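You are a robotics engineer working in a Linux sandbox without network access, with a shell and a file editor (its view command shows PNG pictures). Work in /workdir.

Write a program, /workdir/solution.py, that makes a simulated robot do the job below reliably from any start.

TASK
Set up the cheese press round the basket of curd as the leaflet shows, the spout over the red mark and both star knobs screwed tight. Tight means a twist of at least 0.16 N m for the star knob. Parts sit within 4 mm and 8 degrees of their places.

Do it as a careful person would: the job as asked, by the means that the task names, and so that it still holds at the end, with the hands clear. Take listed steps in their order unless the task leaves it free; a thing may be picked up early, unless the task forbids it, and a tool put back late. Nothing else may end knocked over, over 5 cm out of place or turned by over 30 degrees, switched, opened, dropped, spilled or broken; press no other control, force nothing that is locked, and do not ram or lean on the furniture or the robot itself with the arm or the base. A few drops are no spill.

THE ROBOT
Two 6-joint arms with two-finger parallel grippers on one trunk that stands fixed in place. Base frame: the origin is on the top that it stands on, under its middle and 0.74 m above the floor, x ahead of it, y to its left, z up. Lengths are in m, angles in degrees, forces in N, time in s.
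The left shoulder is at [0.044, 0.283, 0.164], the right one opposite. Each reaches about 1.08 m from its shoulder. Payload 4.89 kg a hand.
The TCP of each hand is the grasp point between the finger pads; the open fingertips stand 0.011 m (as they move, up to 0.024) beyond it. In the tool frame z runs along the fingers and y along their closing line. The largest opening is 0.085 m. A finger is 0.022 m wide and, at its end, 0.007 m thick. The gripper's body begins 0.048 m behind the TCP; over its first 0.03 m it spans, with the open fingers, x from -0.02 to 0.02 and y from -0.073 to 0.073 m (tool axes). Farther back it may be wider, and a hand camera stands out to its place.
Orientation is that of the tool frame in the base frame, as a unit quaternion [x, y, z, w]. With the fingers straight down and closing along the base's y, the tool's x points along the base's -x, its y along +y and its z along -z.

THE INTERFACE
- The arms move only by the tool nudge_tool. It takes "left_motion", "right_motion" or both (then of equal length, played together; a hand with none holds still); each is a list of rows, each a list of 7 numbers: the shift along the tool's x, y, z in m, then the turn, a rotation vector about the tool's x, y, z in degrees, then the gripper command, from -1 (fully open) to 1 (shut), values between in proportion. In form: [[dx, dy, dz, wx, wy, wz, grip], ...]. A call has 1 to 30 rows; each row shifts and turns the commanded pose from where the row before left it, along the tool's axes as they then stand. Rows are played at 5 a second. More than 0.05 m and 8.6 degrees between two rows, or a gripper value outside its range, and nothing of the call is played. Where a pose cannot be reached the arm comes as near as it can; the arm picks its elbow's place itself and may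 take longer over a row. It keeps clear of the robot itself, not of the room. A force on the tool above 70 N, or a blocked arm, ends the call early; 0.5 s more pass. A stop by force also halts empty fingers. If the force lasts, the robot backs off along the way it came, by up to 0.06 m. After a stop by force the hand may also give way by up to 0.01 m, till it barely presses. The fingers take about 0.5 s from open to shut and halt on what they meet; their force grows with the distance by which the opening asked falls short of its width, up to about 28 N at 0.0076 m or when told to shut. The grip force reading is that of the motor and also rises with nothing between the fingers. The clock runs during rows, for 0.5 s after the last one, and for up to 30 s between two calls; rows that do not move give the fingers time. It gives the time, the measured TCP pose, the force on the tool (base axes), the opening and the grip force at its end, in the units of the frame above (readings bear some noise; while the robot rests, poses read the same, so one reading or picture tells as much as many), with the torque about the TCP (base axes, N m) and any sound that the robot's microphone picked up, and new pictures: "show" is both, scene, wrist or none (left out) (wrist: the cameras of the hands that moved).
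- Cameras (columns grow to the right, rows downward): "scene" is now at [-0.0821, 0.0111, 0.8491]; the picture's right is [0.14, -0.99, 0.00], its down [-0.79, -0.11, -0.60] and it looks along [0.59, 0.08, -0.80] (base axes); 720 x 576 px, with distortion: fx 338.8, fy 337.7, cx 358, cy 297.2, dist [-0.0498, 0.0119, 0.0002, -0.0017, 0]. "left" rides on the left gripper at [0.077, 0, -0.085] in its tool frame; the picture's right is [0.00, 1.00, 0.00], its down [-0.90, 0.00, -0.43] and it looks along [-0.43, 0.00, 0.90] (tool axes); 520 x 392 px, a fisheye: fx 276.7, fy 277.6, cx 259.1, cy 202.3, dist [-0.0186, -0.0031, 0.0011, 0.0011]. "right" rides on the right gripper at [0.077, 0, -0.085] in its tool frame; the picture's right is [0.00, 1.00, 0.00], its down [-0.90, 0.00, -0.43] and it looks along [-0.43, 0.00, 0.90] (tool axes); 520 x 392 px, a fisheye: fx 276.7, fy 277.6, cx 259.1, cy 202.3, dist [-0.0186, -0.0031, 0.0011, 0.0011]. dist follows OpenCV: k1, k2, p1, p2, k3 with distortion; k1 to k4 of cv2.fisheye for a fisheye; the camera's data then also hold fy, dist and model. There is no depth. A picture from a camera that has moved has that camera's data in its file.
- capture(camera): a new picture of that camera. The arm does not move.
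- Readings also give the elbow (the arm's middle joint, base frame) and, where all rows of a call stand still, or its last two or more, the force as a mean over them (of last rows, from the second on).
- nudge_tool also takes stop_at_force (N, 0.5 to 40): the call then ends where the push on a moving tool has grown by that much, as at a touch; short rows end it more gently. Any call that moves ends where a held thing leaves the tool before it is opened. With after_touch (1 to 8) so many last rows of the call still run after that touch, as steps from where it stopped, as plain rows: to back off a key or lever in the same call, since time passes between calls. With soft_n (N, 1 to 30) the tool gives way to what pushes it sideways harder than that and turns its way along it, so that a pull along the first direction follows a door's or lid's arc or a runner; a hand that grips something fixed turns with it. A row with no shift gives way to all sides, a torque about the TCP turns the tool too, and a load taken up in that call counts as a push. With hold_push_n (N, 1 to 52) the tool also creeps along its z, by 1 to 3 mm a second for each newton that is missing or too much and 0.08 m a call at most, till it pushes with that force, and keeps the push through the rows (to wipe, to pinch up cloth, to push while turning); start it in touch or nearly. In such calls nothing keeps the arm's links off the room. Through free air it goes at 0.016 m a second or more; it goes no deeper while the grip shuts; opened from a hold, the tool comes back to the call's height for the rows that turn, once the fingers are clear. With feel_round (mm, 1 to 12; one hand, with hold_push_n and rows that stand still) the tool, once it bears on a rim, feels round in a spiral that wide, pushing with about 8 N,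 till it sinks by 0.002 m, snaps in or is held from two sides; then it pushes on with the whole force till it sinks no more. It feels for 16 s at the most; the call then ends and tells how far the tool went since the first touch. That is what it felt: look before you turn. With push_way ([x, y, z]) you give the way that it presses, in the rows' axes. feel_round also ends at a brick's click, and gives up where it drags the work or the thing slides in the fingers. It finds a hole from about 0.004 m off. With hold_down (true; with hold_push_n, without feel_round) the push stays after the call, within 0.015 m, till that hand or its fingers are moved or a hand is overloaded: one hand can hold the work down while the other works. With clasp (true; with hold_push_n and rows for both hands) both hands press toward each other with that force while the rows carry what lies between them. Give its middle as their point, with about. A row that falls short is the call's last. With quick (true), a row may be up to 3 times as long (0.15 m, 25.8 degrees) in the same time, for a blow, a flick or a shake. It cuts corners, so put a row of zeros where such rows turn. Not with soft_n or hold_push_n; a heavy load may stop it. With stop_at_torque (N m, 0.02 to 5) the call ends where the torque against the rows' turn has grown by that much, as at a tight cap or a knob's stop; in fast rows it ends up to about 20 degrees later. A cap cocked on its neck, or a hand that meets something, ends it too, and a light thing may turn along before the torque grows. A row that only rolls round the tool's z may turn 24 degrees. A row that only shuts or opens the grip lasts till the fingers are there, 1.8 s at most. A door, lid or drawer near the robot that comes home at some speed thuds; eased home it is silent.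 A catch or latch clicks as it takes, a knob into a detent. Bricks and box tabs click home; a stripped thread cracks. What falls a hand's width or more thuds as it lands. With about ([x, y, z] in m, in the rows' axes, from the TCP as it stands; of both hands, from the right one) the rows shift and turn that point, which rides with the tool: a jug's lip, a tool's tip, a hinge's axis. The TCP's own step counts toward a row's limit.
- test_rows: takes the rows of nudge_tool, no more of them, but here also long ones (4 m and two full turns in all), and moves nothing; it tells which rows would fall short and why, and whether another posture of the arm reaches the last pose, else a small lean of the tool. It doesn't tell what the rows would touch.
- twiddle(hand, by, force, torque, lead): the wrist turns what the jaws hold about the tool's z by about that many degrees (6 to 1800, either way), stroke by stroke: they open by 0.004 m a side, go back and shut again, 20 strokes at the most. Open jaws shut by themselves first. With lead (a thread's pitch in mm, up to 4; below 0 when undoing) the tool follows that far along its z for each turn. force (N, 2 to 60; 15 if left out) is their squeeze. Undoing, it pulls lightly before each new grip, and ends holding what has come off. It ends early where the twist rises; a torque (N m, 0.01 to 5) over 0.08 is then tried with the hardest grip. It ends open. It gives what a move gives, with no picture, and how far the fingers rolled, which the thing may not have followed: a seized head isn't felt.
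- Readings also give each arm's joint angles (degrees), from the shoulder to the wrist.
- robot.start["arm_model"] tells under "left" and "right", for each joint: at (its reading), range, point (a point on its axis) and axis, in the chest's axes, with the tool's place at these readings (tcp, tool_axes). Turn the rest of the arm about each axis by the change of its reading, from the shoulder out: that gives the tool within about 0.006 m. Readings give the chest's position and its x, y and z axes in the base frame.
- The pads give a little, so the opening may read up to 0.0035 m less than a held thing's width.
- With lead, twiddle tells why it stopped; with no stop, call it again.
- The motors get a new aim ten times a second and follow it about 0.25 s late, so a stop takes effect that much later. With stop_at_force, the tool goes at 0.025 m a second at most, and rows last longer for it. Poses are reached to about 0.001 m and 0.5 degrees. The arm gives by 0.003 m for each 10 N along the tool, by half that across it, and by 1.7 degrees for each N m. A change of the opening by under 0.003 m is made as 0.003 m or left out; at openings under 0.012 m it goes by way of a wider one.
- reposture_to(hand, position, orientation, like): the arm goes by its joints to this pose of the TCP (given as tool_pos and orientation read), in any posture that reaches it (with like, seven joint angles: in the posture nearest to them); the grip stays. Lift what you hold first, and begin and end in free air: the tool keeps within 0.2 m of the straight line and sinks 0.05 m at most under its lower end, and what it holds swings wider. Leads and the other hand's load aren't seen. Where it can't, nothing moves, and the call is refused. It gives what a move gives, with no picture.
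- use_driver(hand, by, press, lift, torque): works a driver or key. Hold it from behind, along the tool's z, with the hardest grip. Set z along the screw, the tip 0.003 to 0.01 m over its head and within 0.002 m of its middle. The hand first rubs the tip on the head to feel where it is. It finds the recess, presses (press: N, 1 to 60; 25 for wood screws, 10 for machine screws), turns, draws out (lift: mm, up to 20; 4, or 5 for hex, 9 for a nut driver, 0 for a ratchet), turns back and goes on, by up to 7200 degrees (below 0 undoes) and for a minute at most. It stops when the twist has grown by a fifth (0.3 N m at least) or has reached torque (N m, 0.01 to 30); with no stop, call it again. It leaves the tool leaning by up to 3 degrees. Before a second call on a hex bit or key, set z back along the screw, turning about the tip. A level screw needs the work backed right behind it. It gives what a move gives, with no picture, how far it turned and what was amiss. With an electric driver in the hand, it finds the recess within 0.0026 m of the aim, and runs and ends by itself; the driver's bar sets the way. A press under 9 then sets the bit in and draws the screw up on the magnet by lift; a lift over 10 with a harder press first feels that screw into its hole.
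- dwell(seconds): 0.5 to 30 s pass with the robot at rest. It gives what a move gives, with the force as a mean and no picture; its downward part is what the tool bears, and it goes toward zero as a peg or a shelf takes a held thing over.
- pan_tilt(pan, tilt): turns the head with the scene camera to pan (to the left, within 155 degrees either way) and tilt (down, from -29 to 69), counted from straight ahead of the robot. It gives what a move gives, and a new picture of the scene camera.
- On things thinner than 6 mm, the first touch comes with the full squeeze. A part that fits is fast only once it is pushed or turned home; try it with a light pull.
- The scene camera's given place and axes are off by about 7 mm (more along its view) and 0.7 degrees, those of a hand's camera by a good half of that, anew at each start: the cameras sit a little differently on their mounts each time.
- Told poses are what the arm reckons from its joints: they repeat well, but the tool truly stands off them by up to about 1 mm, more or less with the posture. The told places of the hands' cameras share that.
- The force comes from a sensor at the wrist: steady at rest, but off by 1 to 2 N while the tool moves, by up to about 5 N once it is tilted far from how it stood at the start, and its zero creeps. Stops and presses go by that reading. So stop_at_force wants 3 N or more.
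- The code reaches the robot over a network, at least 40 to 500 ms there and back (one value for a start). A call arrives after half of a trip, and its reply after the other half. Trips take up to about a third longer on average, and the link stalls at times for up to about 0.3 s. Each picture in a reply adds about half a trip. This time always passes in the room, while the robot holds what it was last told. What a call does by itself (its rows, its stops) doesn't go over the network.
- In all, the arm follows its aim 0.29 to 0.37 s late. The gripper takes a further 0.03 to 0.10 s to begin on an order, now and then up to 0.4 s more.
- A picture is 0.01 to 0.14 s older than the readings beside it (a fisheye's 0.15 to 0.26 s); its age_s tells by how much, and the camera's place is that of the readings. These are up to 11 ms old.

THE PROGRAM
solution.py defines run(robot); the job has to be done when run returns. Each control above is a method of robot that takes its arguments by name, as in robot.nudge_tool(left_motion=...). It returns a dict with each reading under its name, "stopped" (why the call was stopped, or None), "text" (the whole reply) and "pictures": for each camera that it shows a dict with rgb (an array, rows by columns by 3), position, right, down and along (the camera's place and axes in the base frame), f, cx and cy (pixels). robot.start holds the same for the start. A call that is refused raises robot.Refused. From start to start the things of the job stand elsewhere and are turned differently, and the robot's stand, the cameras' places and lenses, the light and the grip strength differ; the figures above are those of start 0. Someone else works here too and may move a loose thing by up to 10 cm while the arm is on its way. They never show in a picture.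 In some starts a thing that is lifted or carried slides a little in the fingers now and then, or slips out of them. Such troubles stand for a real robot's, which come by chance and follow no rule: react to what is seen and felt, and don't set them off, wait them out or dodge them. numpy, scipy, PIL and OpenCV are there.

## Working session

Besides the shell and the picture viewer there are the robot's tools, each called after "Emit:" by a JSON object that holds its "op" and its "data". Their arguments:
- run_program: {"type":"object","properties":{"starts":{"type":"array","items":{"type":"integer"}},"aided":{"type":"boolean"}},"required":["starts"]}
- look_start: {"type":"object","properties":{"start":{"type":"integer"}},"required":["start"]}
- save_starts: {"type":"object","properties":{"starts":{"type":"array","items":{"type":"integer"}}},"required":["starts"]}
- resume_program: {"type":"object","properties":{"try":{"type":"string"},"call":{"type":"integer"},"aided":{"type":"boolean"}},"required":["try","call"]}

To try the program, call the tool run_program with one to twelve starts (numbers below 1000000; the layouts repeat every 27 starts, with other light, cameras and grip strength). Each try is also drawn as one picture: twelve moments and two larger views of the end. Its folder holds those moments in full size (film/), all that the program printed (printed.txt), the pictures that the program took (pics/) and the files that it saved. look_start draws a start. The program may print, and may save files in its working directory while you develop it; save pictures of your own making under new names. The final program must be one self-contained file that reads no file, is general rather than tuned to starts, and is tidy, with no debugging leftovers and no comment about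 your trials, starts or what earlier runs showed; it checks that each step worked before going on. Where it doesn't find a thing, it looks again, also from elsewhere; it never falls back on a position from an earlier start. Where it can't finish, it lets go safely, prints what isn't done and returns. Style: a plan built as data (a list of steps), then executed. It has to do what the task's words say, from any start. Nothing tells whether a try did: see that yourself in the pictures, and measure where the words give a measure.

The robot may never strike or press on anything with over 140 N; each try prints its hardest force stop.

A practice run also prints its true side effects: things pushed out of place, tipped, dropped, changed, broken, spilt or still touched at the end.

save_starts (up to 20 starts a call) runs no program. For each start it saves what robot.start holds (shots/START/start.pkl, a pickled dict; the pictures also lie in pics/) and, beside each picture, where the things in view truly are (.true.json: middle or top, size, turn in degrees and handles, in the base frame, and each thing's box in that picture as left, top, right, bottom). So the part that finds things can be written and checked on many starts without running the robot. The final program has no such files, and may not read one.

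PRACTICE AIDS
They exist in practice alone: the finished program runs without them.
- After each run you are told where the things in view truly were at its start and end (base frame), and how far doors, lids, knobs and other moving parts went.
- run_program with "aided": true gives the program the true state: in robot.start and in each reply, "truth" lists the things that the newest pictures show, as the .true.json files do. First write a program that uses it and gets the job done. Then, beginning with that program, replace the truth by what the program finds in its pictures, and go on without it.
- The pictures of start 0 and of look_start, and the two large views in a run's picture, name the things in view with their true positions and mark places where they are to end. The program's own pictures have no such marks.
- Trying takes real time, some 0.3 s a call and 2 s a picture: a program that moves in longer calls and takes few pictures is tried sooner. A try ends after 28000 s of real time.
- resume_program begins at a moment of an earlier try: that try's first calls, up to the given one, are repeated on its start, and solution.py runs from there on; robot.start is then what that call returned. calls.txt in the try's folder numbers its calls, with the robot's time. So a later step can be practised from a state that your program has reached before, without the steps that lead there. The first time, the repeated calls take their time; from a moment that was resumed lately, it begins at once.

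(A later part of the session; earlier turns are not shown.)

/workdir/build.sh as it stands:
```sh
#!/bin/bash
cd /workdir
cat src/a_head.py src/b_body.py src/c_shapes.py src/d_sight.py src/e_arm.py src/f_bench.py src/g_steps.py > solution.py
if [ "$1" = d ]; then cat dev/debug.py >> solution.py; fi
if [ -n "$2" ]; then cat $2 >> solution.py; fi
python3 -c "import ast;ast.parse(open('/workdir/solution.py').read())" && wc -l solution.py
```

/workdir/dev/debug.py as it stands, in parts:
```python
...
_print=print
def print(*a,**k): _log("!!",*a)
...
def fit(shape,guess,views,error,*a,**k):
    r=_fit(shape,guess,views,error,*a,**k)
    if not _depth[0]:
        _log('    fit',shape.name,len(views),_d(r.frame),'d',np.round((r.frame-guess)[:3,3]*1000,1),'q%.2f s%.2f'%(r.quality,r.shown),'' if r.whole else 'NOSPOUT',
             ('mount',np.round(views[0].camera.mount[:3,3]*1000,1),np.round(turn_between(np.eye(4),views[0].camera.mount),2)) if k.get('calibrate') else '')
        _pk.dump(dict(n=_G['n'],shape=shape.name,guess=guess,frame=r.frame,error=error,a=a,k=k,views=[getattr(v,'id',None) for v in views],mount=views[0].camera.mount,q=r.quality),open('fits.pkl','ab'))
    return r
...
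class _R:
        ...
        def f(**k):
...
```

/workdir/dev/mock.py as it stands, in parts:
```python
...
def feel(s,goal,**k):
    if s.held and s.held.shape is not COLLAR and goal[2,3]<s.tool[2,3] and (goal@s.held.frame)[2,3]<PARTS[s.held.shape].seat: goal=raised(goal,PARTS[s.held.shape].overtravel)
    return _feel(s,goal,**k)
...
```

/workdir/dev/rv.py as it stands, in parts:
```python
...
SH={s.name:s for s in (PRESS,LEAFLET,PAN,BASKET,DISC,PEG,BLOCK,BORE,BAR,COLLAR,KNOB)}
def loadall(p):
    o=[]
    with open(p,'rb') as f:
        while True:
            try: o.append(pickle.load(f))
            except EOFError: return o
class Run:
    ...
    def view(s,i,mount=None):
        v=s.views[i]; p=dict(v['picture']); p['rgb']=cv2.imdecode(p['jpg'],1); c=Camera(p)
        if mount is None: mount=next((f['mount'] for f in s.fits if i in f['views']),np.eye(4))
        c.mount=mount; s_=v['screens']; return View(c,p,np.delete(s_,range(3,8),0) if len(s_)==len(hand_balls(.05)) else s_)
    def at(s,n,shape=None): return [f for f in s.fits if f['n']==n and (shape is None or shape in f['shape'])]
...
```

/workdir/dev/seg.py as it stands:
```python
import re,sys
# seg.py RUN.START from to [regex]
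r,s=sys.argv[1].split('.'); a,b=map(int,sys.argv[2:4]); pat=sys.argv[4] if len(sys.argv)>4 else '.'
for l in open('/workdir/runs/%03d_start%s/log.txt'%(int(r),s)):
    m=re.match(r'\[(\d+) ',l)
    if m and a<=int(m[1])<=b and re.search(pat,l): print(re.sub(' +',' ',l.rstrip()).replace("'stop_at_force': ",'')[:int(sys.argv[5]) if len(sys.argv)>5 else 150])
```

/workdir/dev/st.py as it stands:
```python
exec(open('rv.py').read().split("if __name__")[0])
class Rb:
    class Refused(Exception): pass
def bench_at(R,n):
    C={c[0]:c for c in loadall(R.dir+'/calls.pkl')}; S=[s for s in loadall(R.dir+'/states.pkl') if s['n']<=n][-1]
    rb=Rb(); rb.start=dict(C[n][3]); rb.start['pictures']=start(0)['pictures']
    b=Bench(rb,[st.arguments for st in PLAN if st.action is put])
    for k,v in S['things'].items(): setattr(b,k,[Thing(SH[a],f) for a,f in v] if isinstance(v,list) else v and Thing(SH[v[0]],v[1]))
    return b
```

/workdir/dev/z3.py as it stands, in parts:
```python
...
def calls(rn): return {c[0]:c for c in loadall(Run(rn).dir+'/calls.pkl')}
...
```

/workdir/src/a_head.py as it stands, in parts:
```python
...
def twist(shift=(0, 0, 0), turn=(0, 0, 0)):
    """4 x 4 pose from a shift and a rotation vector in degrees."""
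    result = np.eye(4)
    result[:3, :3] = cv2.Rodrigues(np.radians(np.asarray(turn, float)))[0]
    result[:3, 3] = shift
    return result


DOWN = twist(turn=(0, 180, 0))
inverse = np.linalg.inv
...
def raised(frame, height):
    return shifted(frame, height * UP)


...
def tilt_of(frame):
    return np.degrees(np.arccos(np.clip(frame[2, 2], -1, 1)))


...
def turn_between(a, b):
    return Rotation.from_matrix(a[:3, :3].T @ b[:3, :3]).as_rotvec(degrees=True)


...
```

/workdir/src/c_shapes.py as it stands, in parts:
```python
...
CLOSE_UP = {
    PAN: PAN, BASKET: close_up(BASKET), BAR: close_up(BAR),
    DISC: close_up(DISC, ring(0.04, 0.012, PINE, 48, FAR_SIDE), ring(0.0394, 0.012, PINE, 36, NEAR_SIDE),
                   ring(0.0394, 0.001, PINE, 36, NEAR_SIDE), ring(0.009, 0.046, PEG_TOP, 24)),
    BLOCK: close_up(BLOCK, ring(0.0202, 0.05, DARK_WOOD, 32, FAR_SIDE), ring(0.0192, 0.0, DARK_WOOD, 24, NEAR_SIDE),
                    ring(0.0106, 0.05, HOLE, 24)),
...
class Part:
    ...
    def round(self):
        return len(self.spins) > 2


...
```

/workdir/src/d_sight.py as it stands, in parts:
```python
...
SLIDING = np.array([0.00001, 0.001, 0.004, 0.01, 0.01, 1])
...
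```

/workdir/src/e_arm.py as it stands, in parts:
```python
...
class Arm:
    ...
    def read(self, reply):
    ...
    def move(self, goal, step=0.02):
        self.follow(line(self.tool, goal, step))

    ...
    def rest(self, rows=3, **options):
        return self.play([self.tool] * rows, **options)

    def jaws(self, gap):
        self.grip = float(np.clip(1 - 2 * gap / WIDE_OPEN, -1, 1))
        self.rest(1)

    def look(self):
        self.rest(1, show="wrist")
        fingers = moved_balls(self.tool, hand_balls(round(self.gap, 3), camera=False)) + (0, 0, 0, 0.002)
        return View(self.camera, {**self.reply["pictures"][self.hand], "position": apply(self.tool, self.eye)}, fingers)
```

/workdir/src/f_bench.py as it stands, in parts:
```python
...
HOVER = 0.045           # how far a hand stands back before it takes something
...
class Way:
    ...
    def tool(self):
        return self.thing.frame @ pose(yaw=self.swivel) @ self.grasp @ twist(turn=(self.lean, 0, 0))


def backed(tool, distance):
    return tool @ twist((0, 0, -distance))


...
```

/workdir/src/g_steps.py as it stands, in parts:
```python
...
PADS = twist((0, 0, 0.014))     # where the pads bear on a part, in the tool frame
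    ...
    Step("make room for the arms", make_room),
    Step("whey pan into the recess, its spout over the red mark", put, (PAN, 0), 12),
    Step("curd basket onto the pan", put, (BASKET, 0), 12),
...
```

View /workdir/m.png

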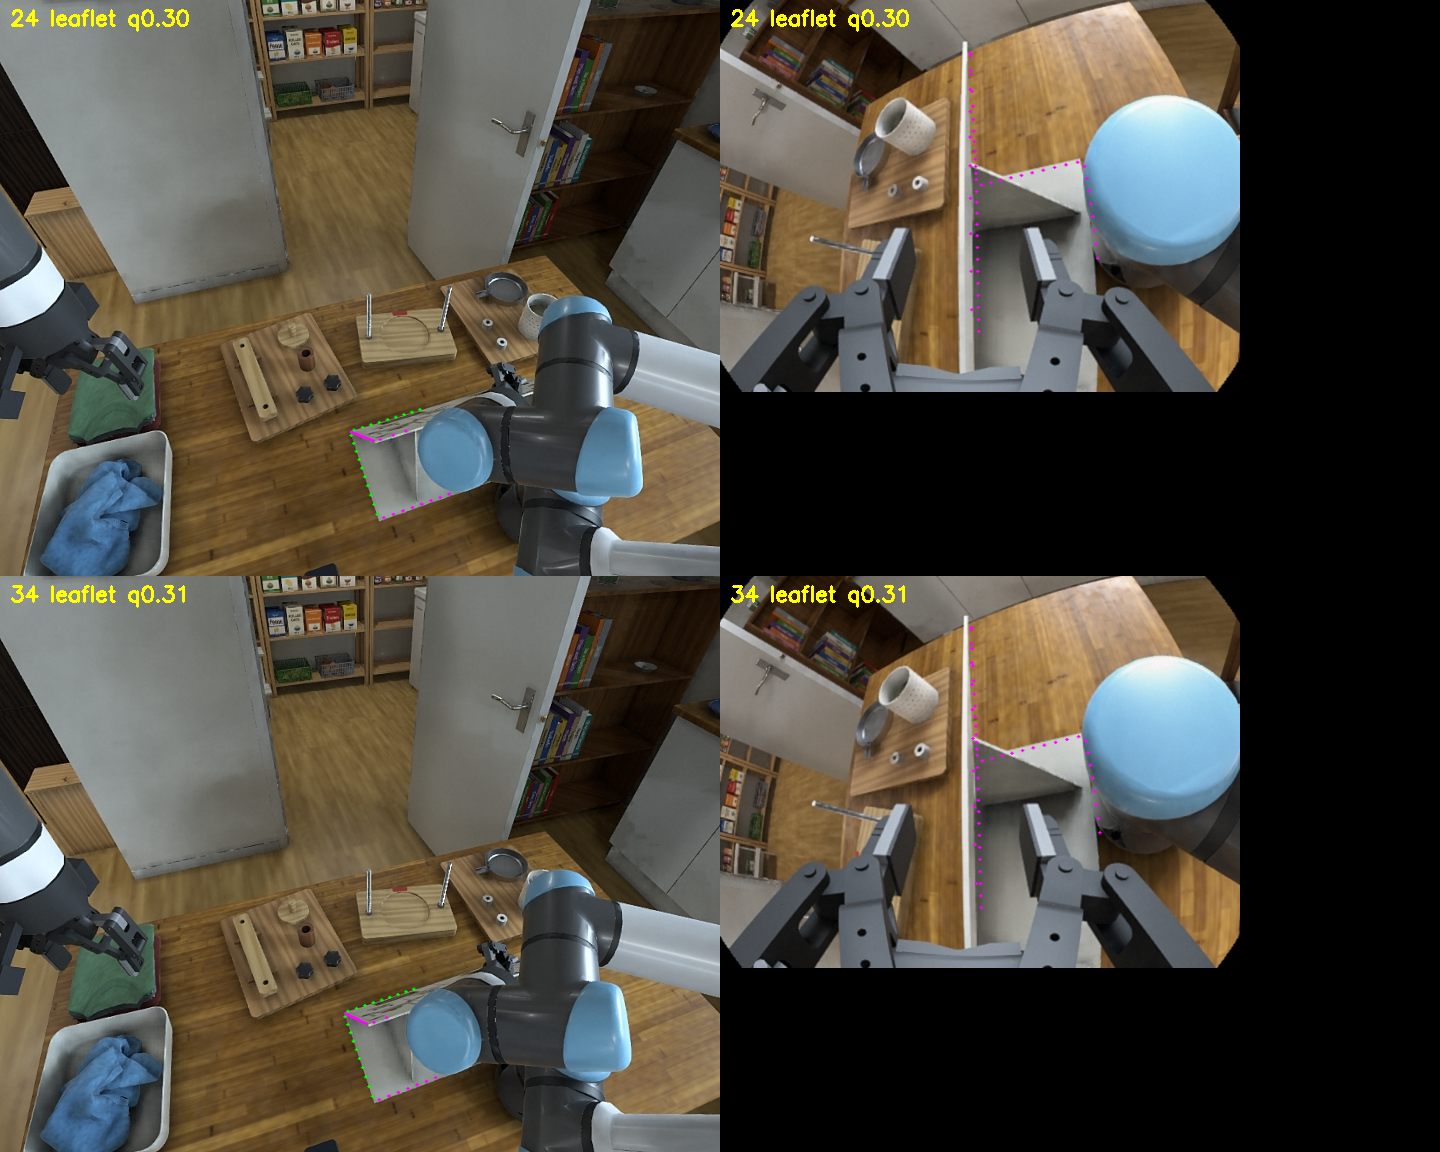

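```bash
cd /workdir/dev && python3 seg.py 26.109 20 450 '> [ti]|!!|TOUCH|note_|thud|left the' 128 | sed 's/right whey pan//; s/whey pan into the recess, its spout over the red mark//; s/lean.*spin/spin/' | head -70
```

```text
[20 53] note_standing + ['pressing disc(0.6409,0.1187,0.0160,y0.2,t0.0)T0', 'cross bar(0.6832,0.2681,0.0240,y131.0,t0.0)T0', 'st
[20 53] > take  (0.2170,-0.2367,0.0534,y-21.0,t10.0) spin -90 tilt None w 0.0044 score 0.043
[30 79] > insert  (0.2174,-0.2376,0.0536,y-20.7,t10.0) spin -90 tilt None w 0.0044 score 0.043
[39 108] r nudge 8 {4.0} [0.4733, -0.0275, 0.0665] F [-0.1, 0.3, 1.6] Mz 0.01 gap 0.0044 TOUCH
[48 138] r nudge 9 {4.0} [0.4697, -0.0339, 0.0665] F [0.5, 0.6, 0.5] Mz 0.05 gap 0.0044 TOUCH
[57 167] r nudge 9 {4.0} [0.472, -0.0312, 0.0688] F [-0.7, -0.2, 0.0] Mz 0.03 gap 0.0044 TOUCH
[61 182] r nudge 14 [0.4693, -0.0264, 0.2513] F [0.2, 0.3, 0.6] Mz 0.02 gap 0.0 stopped in row 14 (right hand): the held thing l
[62 183] !! : the right arm did not arrive (stopped in row 14 (right hand):
[66 192] note_fallen + ['whey pan(0.4456,-0.0079,0.0318,y-32.2,t0.0)T0'] - []
[66 192] > take  (0.4087,0.0398,0.0678,y-142.2,t0.0) spin -90 tilt None w 0.0044 score 0.046
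[76 214] > insert  (0.4087,0.0404,0.0676,y-142.1,t0.0) spin -90 tilt None w 0.0044 score 0.046
[84 238] r nudge 9 {4.0} [0.3987, 0.0513, 0.064] F [-0.6, -0.2, 1.7] Mz 0.01 gap 0.0044 TOUCH
[93 268] r nudge 8 {4.0} [0.3989, 0.0514, 0.0636] F [0.5, 0.2, 0.8] Mz 0.01 gap 0.0044 TOUCH
[102 297] r nudge 9 {4.0} [0.3996, 0.0518, 0.0704] F [-0.5, -1.1, -0.7] Mz -0.06 gap 0.0033 TOUCH
[108 324] r nudge 25 {4.0} [0.3563, -0.0207, 0.0846] F [-3.1, -0.9, -0.4] Mz 0.06 gap 0.0037 TOUCH
[110 327] !! : the whey pan is not to be seen in the fingers
[114 336] note_fallen + ['whey pan(0.4107,-0.0053,0.0302,y44.4,t0.0)T0'] - []
[114 336] > take  (0.3543,-0.0270,0.0674,y-65.6,t10.0) spin -90 tilt None w 0.0044 score 0.014
[124 356] > insert  (0.3541,-0.0274,0.0669,y-65.7,t10.0) spin -90 tilt None w 0.0044 score 0.014
[132 379] r nudge 9 {4.0} [0.4065, 0.0553, 0.0662] F [-0.3, 0.0, -0.9] Mz 0.01 gap 0.0041 TOUCH
[147 430] r nudge 25 {4.0} [0.1848, -0.2309, 0.0561] F [0.1, -0.1, 0.3] Mz -0.03 gap 0.0037 TOUCH
[149 433] !! : the whey pan is not to be seen in the fingers
[153 442] note_fallen + ['whey pan(0.1907,-0.2894,0.0173,y-55.1,t0.0)T0'] - []
[157 458] note_fallen + [] - []
[161 472] note_fallen + ['curd basket(0.1076,-0.1683,0.0162,y118.6,t0.0)T0'] - []
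[161 472] > take  (0.1786,-0.2302,0.0545,y-165.1,t10.0) spin -90 tilt None w 0.0044 score 0.019
[171 498] > insert  (0.1785,-0.2300,0.0533,y-165.1,t10.0) spin -90 tilt None w 0.0044 score 0.019
[179 524] r nudge 9 {4.0} [0.402, 0.0529, 0.064] F [0.2, 0.2, -0.4] Mz 0.02 gap 0.0044 TOUCH
[188 553] r nudge 8 {4.0} [0.4022, 0.0525, 0.0638] F [-0.1, 0.1, -0.1] Mz 0.02 gap 0.0044 TOUCH
[197 582] r nudge 9 {4.0} [0.4061, 0.0566, 0.0691] F [-0.3, 0.6, -1.5] Mz 0.02 gap 0.0044 TOUCH
[207 613] r nudge 9 {4.0} [0.4047, 0.0576, 0.0695] F [-0.3, -0.1, 0.6] Mz -0.01 gap 0.0044 TOUCH
[222 666] r nudge 25 {4.0} [0.2163, -0.2353, 0.0597] F [0.4, 0.8, 0.8] Mz 0.01 gap 0.003 TOUCH
[224 669] !! : the whey pan is not to be seen in the fingers
[228 678] note_fallen + ['whey pan(0.1939,-0.2903,0.0177,y-83.3,t0.0)T0'] - []
[228 678] > take  (0.1904,-0.2300,0.0549,y-173.3,t10.0) spin -90 tilt None w 0.0044 score 0.045
[238 700] > insert  (0.1904,-0.2299,0.0533,y-172.9,t10.0) spin -90 tilt None w 0.0044 score 0.045
[247 729] r nudge 8 {4.0} [0.3838, 0.0456, 0.0642] F [-0.1, 0.0, 1.1] Mz -0.01 gap 0.0044 TOUCH
[256 758] r nudge 9 {4.0} [0.3837, 0.0456, 0.066] F [0.2, -0.2, -0.3] Mz 0.0 gap 0.0044 TOUCH
[266 788] r nudge 8 {4.0} [0.3848, 0.0463, 0.0674] F [0.0, 0.1, -0.9] Mz -0.03 gap 0.0044 TOUCH
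[275 818] r nudge 9 {4.0} [0.3841, 0.0512, 0.0708] F [0.3, 0.6, 0.3] Mz 0.0 gap 0.0044 TOUCH
[281 841] r nudge 25 {4.0} [0.1956, -0.2304, 0.0566] F [0.5, 0.5, 0.5] Mz 0.02 gap 0.0044 TOUCH
[283 844] !! : the whey pan is not to be seen in the fingers
[287 853] note_fallen + ['whey pan(0.1912,-0.2895,0.0175,y-87.7,t0.0)T0'] - []
[291 870] note_fallen + [] - []
[296 890] note_fallen + ['star knob(0.5499,0.2843,0.0131,y40.8,t0.0)T0'] - []
[296 890] > take  (0.1923,-0.2291,0.0547,y-177.7,t10.0) spin -90 tilt None w 0.0044 score 0.045
[307 920] > insert  (0.1923,-0.2288,0.0533,y-177.3,t10.0) spin -90 tilt None w 0.0044 score 0.045
[316 949] r nudge 8 {4.0} [0.3843, 0.0456, 0.0645] F [0.3, 0.7, 0.1] Mz 0.0 gap 0.0044 TOUCH
[326 980] r nudge 9 {4.0} [0.3839, 0.046, 0.0672] F [0.6, 0.3, 0.3] Mz 0.02 gap 0.0044 TOUCH
[345 1040] r nudge 9 {4.0} [0.3825, 0.0501, 0.0712] F [-0.5, 0.0, 0.1] Mz 0.0 gap 0.0044 TOUCH
[350 1062] r nudge 30 {6} [0.382, 0.0459, 0.1273] F [-0.4, 0.5, -0.2] Mz 0.02 gap 0.0 stopped in row 29 (right hand): the held t
[352 1067] !! : the whey pan met something over its place
[356 1075] note_fallen + ['whey pan(0.4201,0.0111,0.0332,y-37.4,t0.0)T0'] - []
[356 1075] > take  (0.3722,0.0477,0.0692,y-127.4,t0.0) spin -90 tilt None w 0.0044 score 0.048
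[366 1097] > insert  (0.3706,0.0489,0.0690,y-128.1,t0.0) spin -90 tilt None w 0.0044 score 0.048
[374 1122] r nudge 8 {4.0} [0.381, 0.0443, 0.0666] F [0.1, -0.1, 0.5] Mz 0.05 gap 0.0044 TOUCH
[388 1173] r nudge 30 {4.0} [0.3632, -0.0405, 0.1733] F [-0.5, 0.8, 0.6] Mz -0.02 gap 0.0048 TOUCH
[390 1176] !! : the whey pan is not to be seen in the fingers
[394 1186] note_fallen + ['whey pan(0.4107,-0.0115,0.0298,y37.0,t0.0)T0'] - []
[394 1186] > take  (0.4711,-0.0130,0.0670,y-88.0,t10.0) spin 0.0 tilt 0 w 0.0044 score 0.026
[405 1215] r nudge 26 {4.0} [0.2291, -0.2442, 0.0764] F [-0.8, -0.2, 1.3] Mz -0.06 gap 0.0037 TOUCH
[411 1230] note_fallen + ['whey pan(0.1710,-0.2801,0.0173,y79.8,t0.0)T0'] - []
[411 1230] > take  (0.2216,-0.2471,0.0545,y119.8,t10.0) spin -90 tilt None w 0.0044 score 0.032
[421 1254] > insert  (0.2225,-0.2466,0.0532,y119.7,t10.0) spin -90 tilt None w 0.0044 score 0.032
[430 1282] r nudge 9 {4.0} [0.4037, -0.0657, 0.0646] F [0.2, 0.2, 0.1] Mz -0.02 gap 0.0044 TOUCH
[433 1288] > take right curd basket (0.0705,-0.1456,0.1042,y-121.4,t0.0) spin 60 tilt None w 0.0052 score 0.055
[443 1309] > insert right curd basket (0.0713,-0.1440,0.1041,y-123.9,t0.0) spin 60 tilt None w 0.0052 score 0.055
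[444 1311] r nudge 13 [0.1634, -0.0869, 0.2997] F [-0.4, -0.2, 0.1] Mz -0.01 gap 0.0 stopped in row 8 (right hand): the held thi
[445 1313] !! curd basket onto the pan: the right arm did not arrive (stopped in row 8 (right hand): the held thing left the too
[449 1321] note_fallen + [] - []
```

```bash
cd /workdir/dev && python3 seg.py 26.109 0 18 'mount' 170;  python3 seg.py 26.109 29 49 'fit|TOUCH|gap' 125 | awk '!(/fit whey/ && /d \[[^]]* (3|4|7|8|9|1[0-9])\.[0-9]*\]/)'; python3 seg.py 26.109 421 432 'fit|TOUCH' 125 | tail -7; python3 rv.py 26.109 36:pan 36:press 427:pan 432:pan
```

```text
[14 32] fit press 6 (0.4149,-0.0063,0.0000,y35.7,t0.0) d [1.3 3.3 0. ] q0.93 s1.00 ('mount', array([ 3.6, 2.1, -2. ]), array([-0.3 , -0.23, -0.07]))
[14 32] fit press 1 (0.4150,-0.0063,0.0000,y35.7,t0.0) d [0. 0. 0.] q0.96 s1.00 ('mount', array([ 0.5, 1.2, -0.3]), array([0.44, 0.13, 0.86]))
[29 77] r nudge 1 [0.2178, -0.2378, 0.0534] F [-0.2, 0.4, 0.3] Mz 0.02 gap 0.0044
[33 90] fit whey pan 1 (0.4134,-0.0062,0.2340,y-143.4,t0.2) d [-0.7 -0.5 -1.9] q0.77 s0.76
[33 90] fit whey pan 1 (0.4126,-0.0070,0.2348,y-143.8,t0.2) d [-1.5 -1.4 3. ] q0.63 s0.76
[33 90] fit whey pan 1 (0.4137,-0.0063,0.2339,y-143.6,t1.3) d [ 0.3 -0.1 -0.1] q0.87 s0.76
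[33 90] fit press 1 (0.4153,-0.0058,0.0000,y35.8,t0.0) d [0.3 0.5 0. ] q0.92 s0.45
[35 101] r nudge 30 {6} [0.4707, -0.0299, 0.106] F [-0.3, -0.3, -0.4] Mz 0.01 gap 0.0044
[36 103] r nudge 6 {6} [0.4704, -0.0298, 0.0772] F [0.4, 0.0, -0.7] Mz 0.03 gap 0.0044
[37 104] fit whey pan 1 (0.4155,-0.0083,0.0392,y-52.5,t1.1) d [ 1.5 -2.7 -2.6] q0.32 s0.78
[37 104] fit whey pan 1 (0.4148,-0.0071,0.0373,y-53.7,t1.3) d [ 0.8 -1.5 -0.5] q0.22 s0.79 NOSPOUT
[37 104] fit whey pan 1 (0.4131,-0.0024,0.0269,y-56.3,t1.7) d [-1. 3.2 -6.8] q0.32 s0.84 NOSPOUT
[37 104] fit whey pan 1 (0.4131,-0.0024,0.0268,y-56.8,t1.8) d [-1. 3.2 -2.9] q0.28 s0.84 NOSPOUT
[37 104] fit press 2 (0.4152,-0.0059,-0.0000,y35.7,t0.0) d [-0.1 -0.1 -0. ] q0.83 s0.36
[39 108] r nudge 8 {4.0} [0.4733, -0.0275, 0.0665] F [-0.1, 0.3, 1.6] Mz 0.01 gap 0.0044 TOUCH
[42 119] fit whey pan 1 (0.4104,-0.0060,0.2446,y-138.8,t3.7) d [-3.6 -0.6 -0.8] q0.51 s0.77
[42 119] fit whey pan 1 (0.4155,-0.0040,0.2339,y-141.9,t4.2) d [ 1.5 1.5 -7.6] q0.35 s0.83 NOSPOUT
[42 119] fit whey pan 1 (0.4156,-0.0038,0.2337,y-142.4,t4.3) d [ 1.6 1.6 -3.7] q0.33 s0.83 NOSPOUT
[42 119] fit whey pan 1 (0.4155,-0.0039,0.2339,y-142.9,t4.4) d [1.5 1.6 0.4] q0.31 s0.83 NOSPOUT
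[42 119] fit whey pan 1 (0.4114,-0.0045,0.2451,y-138.6,t3.7) d [-2.5 0.9 -0.4] q0.46 s0.78
[42 119] fit whey pan 1 (0.4140,-0.0068,0.2385,y-139.1,t0.5) d [ 2.6 -2.3 -6.5] q0.88 s0.79
[42 119] fit press 1 (0.4151,-0.0060,0.0000,y35.8,t0.0) d [-0.1 -0.1 0. ] q0.90 s0.45
[44 130] r nudge 30 {6} [0.4694, -0.0331, 0.1095] F [-0.3, 0.1, -0.4] Mz 0.02 gap 0.0044
[45 132] r nudge 6 {6} [0.4691, -0.0331, 0.0803] F [-0.1, -0.2, -0.3] Mz 0.01 gap 0.0044
[46 133] fit whey pan 1 (0.4148,-0.0101,0.0431,y-55.1,t4.5) d [ 3.2 -2.9 -4.6] q0.38 s0.77
[46 133] fit whey pan 1 (0.4136,-0.0087,0.0398,y-56.0,t4.7) d [ 1.9 -1.5 -3.9] q0.32 s0.78 NOSPOUT
[46 133] fit whey pan 1 (0.4105,-0.0050,0.0355,y-58.0,t5.0) d [-1.1 2.2 -4.2] q0.32 s0.82 NOSPOUT
[46 133] fit whey pan 1 (0.4110,-0.0055,0.0361,y-58.3,t5.0) d [-0.7 1.7 0.4] q0.32 s0.81 NOSPOUT
[46 133] fit whey pan 1 (0.4121,-0.0059,0.0384,y-53.4,t2.2) d [-2.7 4.1 -4.6] q0.69 s0.80
[46 133] fit press 2 (0.4147,-0.0060,0.0001,y35.8,t0.0) d [-0.4 0.1 0.1] q0.92 s0.36
[48 138] r nudge 9 {4.0} [0.4697, -0.0339, 0.0665] F [0.5, 0.6, 0.5] Mz 0.05 gap 0.0044 TOUCH
[427 1276] fit whey pan 1 (0.4111,-0.0035,0.0381,y-53.5,t3.9) d [-0.4 -1.1 -5.6] q0.42 s0.77
[427 1276] fit whey pan 1 (0.4113,-0.0045,0.0388,y-53.2,t3.9) d [-0.2 -2.2 -0.9] q0.44 s0.76
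[427 1276] fit whey pan 1 (0.4116,-0.0054,0.0393,y-53.0,t3.9) d [ 0.1 -3.1 3.6] q0.51 s0.76
[427 1276] fit whey pan 1 (0.4119,-0.0064,0.0398,y-52.8,t4.0) d [ 0.3 -4.1 8.2] q0.57 s0.76
[427 1276] fit whey pan 1 (0.4109,-0.0046,0.0394,y-53.6,t0.6) d [-1. 1.8 -0.4] q0.86 s0.75
[427 1276] fit press 2 (0.4149,-0.0067,-0.0003,y35.7,t0.0) d [ 0.9 0.1 -0.3] q0.78 s0.43
[430 1282] r nudge 9 {4.0} [0.4037, -0.0657, 0.0646] F [0.2, 0.2, 0.1] Mz -0.02 gap 0.0044 TOUCH
```

View /workdir/m.png

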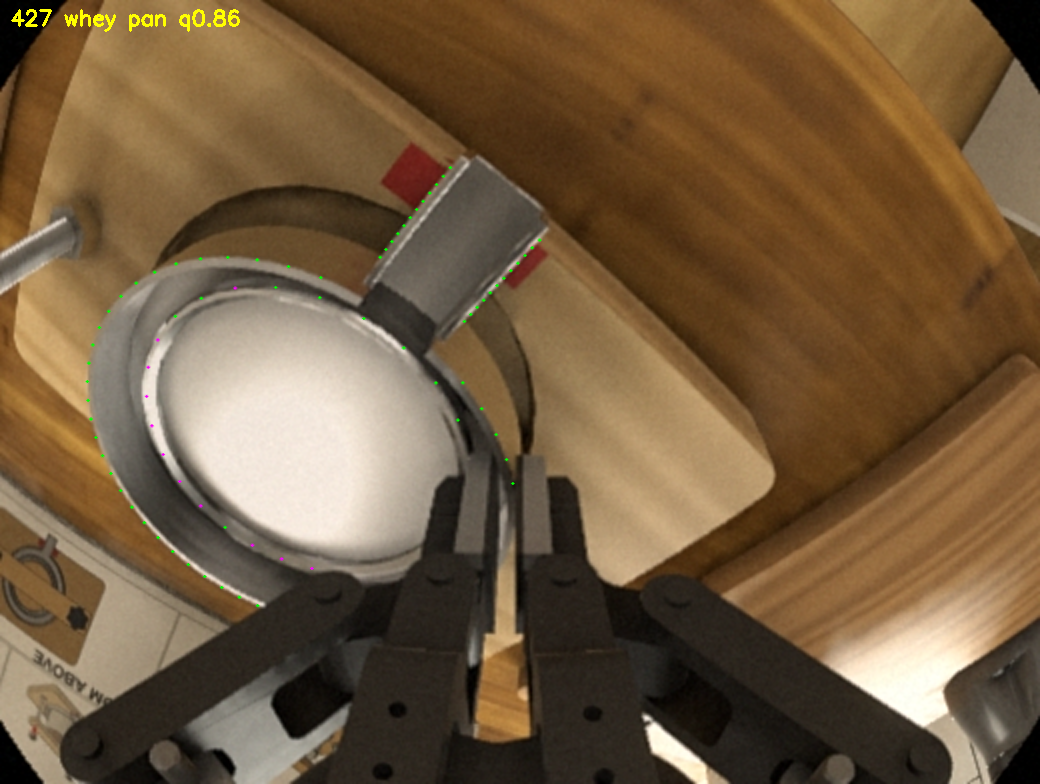

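```bash
cd /workdir/dev && cat > x11.py <<'E'
exec(open('rv.py').read().split("if __name__")[0])
R=Run(sys.argv[1]); name=sys.argv[2]
ns=sorted({f['n'] for f in R.fits if 'pivot' in f['k'] and name in f['shape'] and np.allclose(f['a'][0],SLIDING)})
WIDE=np.array([.008,.001,.008,1.5,8,4])
for n in ns[:int(sys.argv[3])]:
    fs=R.at(n,name); f=fs[0]; tool=f['k']['pivot']; v=R.view(f['views'][0],f['mount']); sh=SH[f['shape']]; taken=f['guess']
    def rel(F):
        D=inverse(tool@PADS)@F@inverse(taken)@tool@PADS; return np.r_[D[:3,3]*1000,turn_between(np.eye(4),D)].round(1)
    best=[]
    for drop,ang in product((0,.006),(0,-6,6,-12,12)):
        pad=tool@PADS; g=raised(pad@twist(turn=(0,ang,0))@inverse(pad)@taken,-drop)
        s=fit(CLOSE_UP[sh],g,[v],.006,WIDE,pivot=pad); best.append(s)
    b=max(best,key=lambda s:s.quality)
    print(n,'old q%.2f / %.2f'%(max(x['q'] for x in fs[:-1]),fs[-1]['q']),rel(fs[-1]['frame']),'new q%.2f'%b.quality,rel(b.frame),''.join('%d'%(s.quality*9.9) for s in best))
E
python3 x11.py 26.109 pan 26
```

```text
33 old q0.77 / 0.87 [-0.1 -0.2  0.5  1.3 -0.6 -0.8] new q0.87 [-0.2 -0.1  0.5  1.4 -0.6 -0.8] 8888888888
37 old q0.32 / 0.48 [ 2.8  0.9  6.5  3.8 -2.1  1.8] new q0.82 [-3.5  0.8  7.8  2.8 -1.9 -4.1] 8888877777
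42 old q0.51 / 0.88 [-2.1  0.   3.   3.5 -2.3 -3.5] new q0.88 [-2.1  0.1  2.8  3.7 -2.4 -3.5] 8888888888
46 old q0.38 / 0.69 [-3.4  0.3  7.6  1.5 -1.9 -3.9] new q0.87 [-3.6  0.9  7.4  2.1 -2.6 -4.2] 8888887878
51 old q0.49 / 0.85 [-2.2  0.   2.9  3.5 -2.5 -3.5] new q0.85 [-2.2  0.1  2.7  3.6 -2.6 -3.5] 8888888888
55 old q0.54 / 0.71 [-3.3  0.6  7.7  1.4 -2.2 -4.1] new q0.88 [-3.4  1.   7.4  2.  -2.6 -4.2] 8888888878
60 old q0.33 / 0.44 [ 2.3 -3.3 -2.2  1.4  3.1 -6.1] new q0.45 [ 1.9 -2.3 -2.   1.6  2.4 -6.9] 4434341413
78 old q0.82 / 0.80 [ 0.3  0.8  2.1 -0.8 -0.2 -0.3] new q0.80 [ 0.3  0.8  2.1 -0.8 -0.3 -0.3] 7777777777
82 old q0.88 / 0.87 [ 0.4  1.4  1.5 -1.1  0.6 -0.3] new q0.85 [ 0.4  1.2  1.5 -1.2  0.4 -0.3] 8888888888
87 old q0.83 / 0.79 [ 0.3  0.8  1.7 -1.  -0.3 -0.1] new q0.82 [ 0.3  0.7  1.6 -1.1 -0.3 -0.2] 7787777777
91 old q0.83 / 0.87 [ 0.2  1.   1.8 -1.2  0.2 -0.3] new q0.87 [ 0.3  1.1  1.6 -1.3  0.2 -0.3] 8888888888
96 old q0.38 / 0.83 [ 5.2  0.8  5.8 -3.1  1.1 -5.1] new q0.84 [ 5.4  0.9  4.7 -3.7  1.  -5.2] 8787888877
100 old q0.25 / 0.32 [-1.2  0.7  2.7 -0.  -3.3  2. ] new q0.57 [-2.8  0.3  8.3 -8.   2.2  2. ] 2232222522
105 old q0.21 / 0.23 [ 1.3 -0.2  8.5 -0.3 -2.4  0.5] new q0.35 [ 7.9 -0.6  7.7 -0.6 -0.7 -4.8] 2223122332
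126 old q0.34 / 0.92 [ 4.3 -0.2  7.8 -4.  -0.3 -5.3] new q0.92 [ 4.7  0.1  5.2 -5.2 -0.1 -5.4] 8888888988
130 old q0.63 / 0.79 [ 4.  -0.2 10.  -3.4  0.5 -5.4] new q0.87 [ 4.6 -0.   5.5 -5.5  0.3 -5.6] 8882588888
135 old q0.26 / 0.66 [ 3.   0.1 12.4 -4.6  4.1 -5.1] new q0.91 [ 4.7 -0.2  6.9 -7.4  3.7 -5.7] 3333233829
139 old q0.20 / 0.68 [ 3.3 -0.6 15.  -4.5  4.1 -5.7] new q0.84 [ 4.3 -0.1  8.5 -7.3  4.2 -5.9] 3322223838
145 old q0.28 / 0.24 [ 0.9 -0.6  9.6 -0.1 -1.8  0.6] new q0.33 [ 4.2 -0.4  5.2 -0.6  2.3 -0.6] 2222322212
173 old q0.89 / 0.91 [-0.5  1.8 -0.2 -1.3 -0.1  0.5] new q0.88 [-0.   0.6  1.8 -0.9 -1.   0. ] 8888888888
177 old q0.85 / 0.81 [ 0.1  0.3  2.7 -0.6 -0.8 -0.5] new q0.83 [ 0.1  0.4  2.4 -0.8 -0.9 -0.5] 8888887888
182 old q0.88 / 0.84 [-0.2  1.3  0.5 -1.1 -0.6  0.2] new q0.88 [ 0.1  0.4  2.1 -0.6 -1.3 -0.1] 8888888888
186 old q0.88 / 0.79 [-0.   0.4  2.7 -0.4 -0.8 -0.3] new q0.83 [ 0.   0.3  2.6 -0.5 -0.8 -0.4] 8888877878
191 old q0.88 / 0.87 [-0.2  0.8  1.8 -0.9 -1.   0. ] new q0.87 [-0.1  0.8  1.6 -1.  -1.  -0. ] 8888888888
195 old q0.70 / 0.80 [ 1.3 -0.  10.2 -2.2  1.  -2.9] new q0.91 [ 1.8  0.1  8.2 -3.3  0.6 -3.1] 8888888888
200 old q0.64 / 0.83 [ 2.1  0.1  7.9 -2.4 -1.8 -3.1] new q0.84 [ 2.5  0.1  5.9 -3.5 -2.  -3.3] 8888887877
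```

```bash
cd /workdir/dev && cat > seats.py <<'E'
exec(open('rv.py').read().split("if __name__")[0])
out={}
for d in sorted(sum((glob.glob('/workdir/runs/%03d_start*'%int(a)) for a in sys.argv[1:]),[])):
    S=loadall(d+'/states.pkl')[-1]['things']['stack']; prev=np.zeros(2)
    for name,F in S[:7]:
        ref=prev if name in('curd basket','pressing disc','pressing block') else (np.round(F[0,3]/.095)*.095,0)
        out.setdefault(name,[]).append((np.hypot(*(F[:2,3]-ref))*1000,np.hypot(*F[:2,3])*1000)); prev=F[:2,3]
for k,v in out.items():
    v=np.array(v); print(k,len(v),np.percentile(v[:,0],[50,90,100]).round(1),'from the middle',np.percentile(v[:,1],[50,90,100]).round(1))
E
python3 seats.py 23 25 26; python3 x11.py 26.101 pan 2; python3 x11.py 26.105 pan 2; python3 x11.py 26.105 basket 2;  python3 x11.py 26.104 bar 2; python3 x11.py 26.102 bar 2; python3 x11.py 25.55 bar 3; python3 x11.py 25.60 basket 3; python3 x11.py 23.34 pan 4
```

```text
whey pan 29 [0.6 1.1 1.4] from the middle [0.6 1.1 1.4]
curd basket 29 [0.7 1.2 1.4] from the middle [0.8 1.7 2. ]
pressing disc 29 [0.4 0.9 1.1] from the middle [1.  1.7 2. ]
pressing block 28 [0.5 1.  1.4] from the middle [1.  1.9 2.9]
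cross bar 27 [0.6 1.1 1.5] from the middle [0.6 1.1 1.5]
thrust collar 52 [0.7 1.3 3.3] from the middle [94.8 95.7 96.1]
33 old q0.86 / 0.86 [-0.4 -0.4  2.1  0.4 -0.1 -0.7] new q0.86 [-0.4 -0.3  2.1  0.4 -0.2 -0.7] 8888878888
37 old q0.88 / 0.83 [-0.8 -0.   2.5  0.2 -0.4 -0.9] new q0.83 [-0.9  0.1  2.6  0.1 -0.4 -0.9] 8788878778
33 old q0.87 / 0.86 [-0.1 -0.5  1.2  0.4 -0.  -1.2] new q0.86 [-0.2 -0.4  1.2  0.5 -0.1 -1.3] 8888888888
37 old q0.77 / 0.84 [-0.3 -0.2  1.3  0.6 -0.1 -1.2] new q0.84 [-0.3 -0.1  1.4  0.6 -0.1 -1.3] 8888888888
58 old q0.71 / 0.47 [ 1.1 -0.9  1.1 -0.1  4.5  0. ] new q0.69 [-0.  -0.7  0.   0.4 -0.1  0.2] 4643445434
62 old q0.89 / 0.89 [ 0.1 -1.   0.4  0.2  0.1 -0.2] new q0.89 [ 0.3 -0.9  0.3  0.3  0.1  0.1] 8888388883
115 old q0.83 / 0.83 [-0.1  0.6  0.2  0.3  0.2  0.2] new q0.83 [-0.1  0.6  0.1  0.5  0.2  0.1] 8888888888
118 old q0.79 / 0.83 [0.1 1.1 0.5 0.1 0.4 0. ] new q0.83 [0.1 1.  0.5 0.2 0.4 0. ] 8888888888
142 old q0.71 / 0.70 [0.  0.4 1.6 0.1 0.3 0. ] new q0.70 [0.  0.4 1.5 0.2 0.3 0. ] 6666666666
145 old q0.59 / 0.57 [-0.1  0.1  1.1 -0.1 -0.1  0. ] new q0.59 [-0.1  0.   1.4 -0.1  0.2  0.1] 5555555545
338 old q0.74 / 0.76 [ 0.1  0.5  0.2  1.  -0.1  0.3] new q0.76 [ 0.1  0.4  0.1  2.4 -0.2  0.3] 7777777767
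341 old q0.52 / 0.45 [-1.5  1.9 -7.1 -0.1  1.9 -0.3] new q0.50 [  0.4   0.8 -18.4   1.2 -11.7   0.3] 3334443334
347 old q0.23 / 0.62 [ -2.7  -0.1 -19.1   0.2  -3.7   0.1] new q0.64 [ -2.8  -0.2 -18.7   0.2  -3.2   0.2] 6563666222
132 old q0.26 / 0.17 [-3.5  1.9  7.  -0.7  2.9  0.4] new q0.39 [ 1.9 -2.5 -7.4  4.  -1.3  1.3] 2313233131
152 old q0.83 / 0.79 [-0.3 -1.2 -0.6  0.1 -0.2  0.3] new q0.83 [-0.8 -1.1 -0.5  0.2 -0.1 -0.2] 8885388453
156 old q0.92 / 0.90 [-0.1 -1.4 -0.2  0.2 -0.2  0.1] new q0.94 [-0.6 -1.3 -0.2  0.3 -0.1 -0.4] 9999499993
33 old q0.65 / 0.88 [-2.1 -0.6  2.5  0.9 -0.2 -2.4] new q0.88 [-2.2 -0.5  2.6  0.9 -0.2 -2.5] 8888888888
37 old q0.22 / 0.39 [ 1.   1.2 10.9  2.8 -3.2  0.4] new q0.76 [-6.   0.2  4.8  5.  -3.2 -7.3] 7574775757
43 old q0.22 / 0.40 [ 0.2  1.2 11.2  3.1 -3.6 -0.4] new q0.72 [-6.   0.2  4.8  5.4 -3.5 -7.4] 7575775727
48 old q0.24 / 0.40 [ 0.7  1.  11.5  3.1 -3.9 -0. ] new q0.77 [-6.2  0.2  5.1  5.5 -4.  -7.6] 7572744727
```

```bash
cd /workdir/dev && cat > t1.py <<'E'


class _Stop(BaseException): pass
def close_on(bench,way):
    arm=way.arm; arm.feel(way.tool,step=.004); z0=arm.tool[2,3]
    arm.feel(raised(way.tool,-.012),force=3,step=.0005); z1=arm.tool[2,3]; arm.rest()
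    out='tilt %.0f plan %.4f touch %.4f F %s'%(tilt_of(way.tool@DOWN),z0,z1,arm.force)
    arm.move(raised(way.tool,-.002)); arm.jaws(0); arm.rest(); out+=' closed z %.4f gap %.4f F %s'%(arm.tool[2,3],arm.gap,arm.force)
    arm.look(); arm.jaws(way.opening); arm.move(backed(arm.tool,HOVER))
    _print(out); raise _Stop()
_r2=run
def run(robot):
    try: _r2(robot)
    except _Stop: pass
E
cd .. && ./build.sh d dev/t1.py
```

```text
1847 solution.py
```

Emit:
{"op": "run_program", "data": {"starts": [109,102], "aided": true}}

```text
start 109: the program ran to its end; ended at 87 s after 35 calls; force stops 0; side effects: none; picture: runs/027_start109/film.png
truly, at the start (base frame, m): cheese press base middle [0.415, -0.006, 0.096], turned 36.0 degrees; whey pan middle [0.206, -0.283, 0.027], turned 124.0 degrees; curd basket middle [0.108, -0.168, 0.061], turned 34.0 degrees; pressing disc middle [0.642, 0.119, 0.039], turned 41.0 degrees; pressing block middle [0.576, 0.194, 0.041], turned 41.0 degrees; cross bar middle [0.684, 0.268, 0.034], turned 131.0 degrees; thrust collar middle [0.236, -0.142, 0.025], turned 34.0 degrees; thrust collar middle [0.196, -0.084, 0.025], turned 34.0 degrees; star knob middle [0.497, 0.238, 0.028], turned 41.0 degrees; star knob middle [0.55, 0.284, 0.028], turned 41.0 degrees; cheese press right board middle [0.627, 0.219, 0.012], turned 41.0 degrees; cheese press leaflet middle [0.213, 0.244, 0.133], turned 46.0 degrees
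truly, at the end (base frame, m): cheese press base middle [0.415, -0.006, 0.096], turned 36.0 degrees; whey pan middle [0.206, -0.284, 0.027], turned 125.0 degrees; curd basket middle [0.108, -0.168, 0.061], turned 34.0 degrees; pressing disc middle [0.642, 0.119, 0.039], turned 41.0 degrees; pressing block middle [0.576, 0.194, 0.041], turned 41.0 degrees; cross bar middle [0.684, 0.268, 0.034], turned 131.0 degrees; thrust collar middle [0.236, -0.142, 0.025], turned 34.0 degrees; thrust collar middle [0.196, -0.084, 0.025], turned 34.0 degrees; star knob middle [0.497, 0.238, 0.028], turned 41.0 degrees; star knob middle [0.55, 0.284, 0.028], turned 41.0 degrees; cheese press left board middle [0.191, -0.209, 0.014], turned 34.0 degrees; cheese press leaflet middle [0.213, 0.244, 0.133], turned 46.0 degrees
tilt 10 plan 0.0539 touch 0.0511 F [-0.6 -0.3  0.3] closed z 0.0518 gap 0.0044 F [0.3 0.  1.1]

start 102: the program ran to its end; ended at 83 s after 35 calls; force stops 0; side effects: none; picture: runs/027_start102/film.png
truly, at the start (base frame, m): cheese press base middle [0.353, 0.045, 0.096], turned 48.0 degrees; whey pan middle [0.193, -0.236, 0.027], turned 137.0 degrees; curd basket middle [0.073, -0.144, 0.061], turned 47.0 degrees; pressing disc middle [0.585, 0.151, 0.039], turned 38.0 degrees; pressing block middle [0.523, 0.229, 0.041], turned 38.0 degrees; cross bar middle [0.635, 0.298, 0.034], turned 128.0 degrees; thrust collar middle [0.192, -0.091, 0.025], turned 47.0 degrees; thrust collar middle [0.141, -0.043, 0.025], turned 47.0 degrees; star knob middle [0.447, 0.278, 0.028], turned 38.0 degrees; star knob middle [0.502, 0.321, 0.028], turned 38.0 degrees; cheese press leaflet middle [0.166, 0.257, 0.133], turned 49.0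 degrees; cheese press right board middle [0.576, 0.252, 0.012], turned 38.0 degrees
truly, at the end (base frame, m): cheese press base middle [0.353, 0.045, 0.096], turned 48.0 degrees; whey pan middle [0.193, -0.235, 0.027], turned 136.0 degrees; curd basket middle [0.073, -0.144, 0.061], turned 47.0 degrees; pressing disc middle [0.585, 0.151, 0.039], turned 38.0 degrees; pressing block middle [0.523, 0.229, 0.041], turned 38.0 degrees; cross bar middle [0.635, 0.298, 0.034], turned 128.0 degrees; thrust collar middle [0.192, -0.091, 0.025], turned 47.0 degrees; thrust collar middle [0.141, -0.043, 0.025], turned 47.0 degrees; star knob middle [0.447, 0.278, 0.028], turned 38.0 degrees; star knob middle [0.502, 0.321, 0.028], turned 38.0 degrees; cheese press left board middle [0.162, -0.166, 0.014], turned 47.0 degrees; cheese press leaflet middle [0.166, 0.257, 0.133], turned 49.0 degrees
tilt 0 plan 0.0514 touch 0.0500 F [ 0.1 -0.1  0.4] closed z 0.0505 gap 0.0043 F [ 1.  -0.5  0.7]
```

```bash
cd /workdir/dev && python3 - <<'E'
exec(open('st.py').read())
R=Run('26.109'); C={c[0]:c for c in loadall(R.dir+'/calls.pkl')}
for n in list(range(102,110))+list(range(383,390)):
    c=C[n]; print(n,len(c[2].get('right_motion',[])),c[3]['right_tool_pos'],c[3]['right_wrist_force'],c[3]['right_finger_gap'],(c[3]['stopped'] or '')[:150])
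E
python3 seg.py 26.109 445 500 '> [ti]|!!|note_' 150;  python3 seg.py 26.109 149 161 'fallen|note_' 150
```

```text
102 9 [0.3996, 0.0518, 0.0704] [-0.5, -1.1, -0.7] 0.0033 stopped in row 4 (right hand): the force on the tool changed by as much as was asked; the commanded pose now lies on the row's line, as far along as t
103 20 [0.4, 0.052, 0.2691] [-0.3, 0.0, -1.3] 0.0041 
104 14 [0.3572, -0.0222, 0.2737] [0.2, 0.5, -0.7] 0.0041 
105 1 [0.3573, -0.0221, 0.2741] [-0.1, 0.3, -1.0] 0.0041 
106 30 [0.357, -0.0214, 0.1833] [-0.1, 0.2, -1.1] 0.0041 
107 30 [0.3575, -0.0205, 0.0937] [-0.3, 0.2, -0.2] 0.0037 
108 25 [0.3563, -0.0207, 0.0846] [-3.1, -0.9, -0.4] 0.0037 stopped in row 5 (right hand): the force on the tool changed by as much as was asked; the commanded pose now lies on the row's line, as far along as t
109 1 [0.357, -0.0208, 0.0847] [-0.1, 0.1, -0.1] 0.0218 
383 8 [0.3806, 0.0463, 0.0703] [0.1, 0.0, 0.0] 0.0044 
384 20 [0.3799, 0.045, 0.2665] [-0.2, 0.1, -1.3] 0.0048 
385 14 [0.3628, -0.0411, 0.2862] [0.1, 0.5, -1.0] 0.0048 
386 1 [0.3631, -0.0411, 0.286] [0.1, 0.1, -1.0] 0.0048 
387 30 [0.363, -0.0407, 0.1957] [0.0, -0.1, -0.8] 0.0048 
388 30 [0.3632, -0.0405, 0.1733] [-0.5, 0.8, 0.6] 0.0048 stopped in row 10 (right hand): the force on the tool changed by as much as was asked; the commanded pose now lies on the row's line, as far along as 
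389 1 [0.3647, -0.0394, 0.1764] [5.0, 4.0, 6.6] 0.0204 
[445 1313] !! curd basket onto the pan: the right arm did not arrive (stopped in row 8 (right hand): the held thing left the tool; the commanded pose 
[449 1321] note_fallen + [] - []
[453 1335] note_fallen + ['curd basket(0.1164,-0.1566,0.0163,y-0.3,t0.0)T0'] - []
[453 1335] > take right curd basket (0.0788,-0.1346,0.1043,y-120.3,t0.0) lean 0 spin 300 tilt None w 0.0052 score 0.055
[463 1357] > insert right curd basket (0.0792,-0.1332,0.1042,y-122.6,t0.0) lean 0 spin 300 tilt None w 0.0052 score 0.055
[474 1387] > take right pressing disc (0.6409,0.1187,0.0650,y-149.8,t0.0) lean 0 spin 300 tilt None w 0.02 score 0.054
[484 1407] > insert right pressing disc (0.6408,0.1186,0.0647,y-147.2,t0.0) lean 0 spin 300 tilt None w 0.02 score 0.054
[494 1435] > take right pressing block (0.5755,0.1938,0.0699,y-149.5,t0.0) lean 0 spin 330 tilt None w 0.0396 score 0.055
[153 442] fallen whey pan ['(0.1907,-0.2894,0.0173,y-55.1,t0.0)T0 q1.00 s1.00']
[153 442] fallen curd basket ['(0.1083,-0.1675,0.0160,y90.7,t0.0)T0 q0.60 s0.80']
[153 442] note_fallen + ['whey pan(0.1907,-0.2894,0.0173,y-55.1,t0.0)T0'] - []
[157 458] fallen curd basket ['(0.6419,0.0461,0.0512,y-138.4,t90.0)T90 q0.44 s0.75']
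[157 458] note_fallen + [] - []
[161 472] fallen curd basket ['(0.1076,-0.1683,0.0162,y118.6,t0.0)T0 q0.95 s1.00']
[161 472] note_fallen + ['curd basket(0.1076,-0.1683,0.0162,y118.6,t0.0)T0'] - []
```

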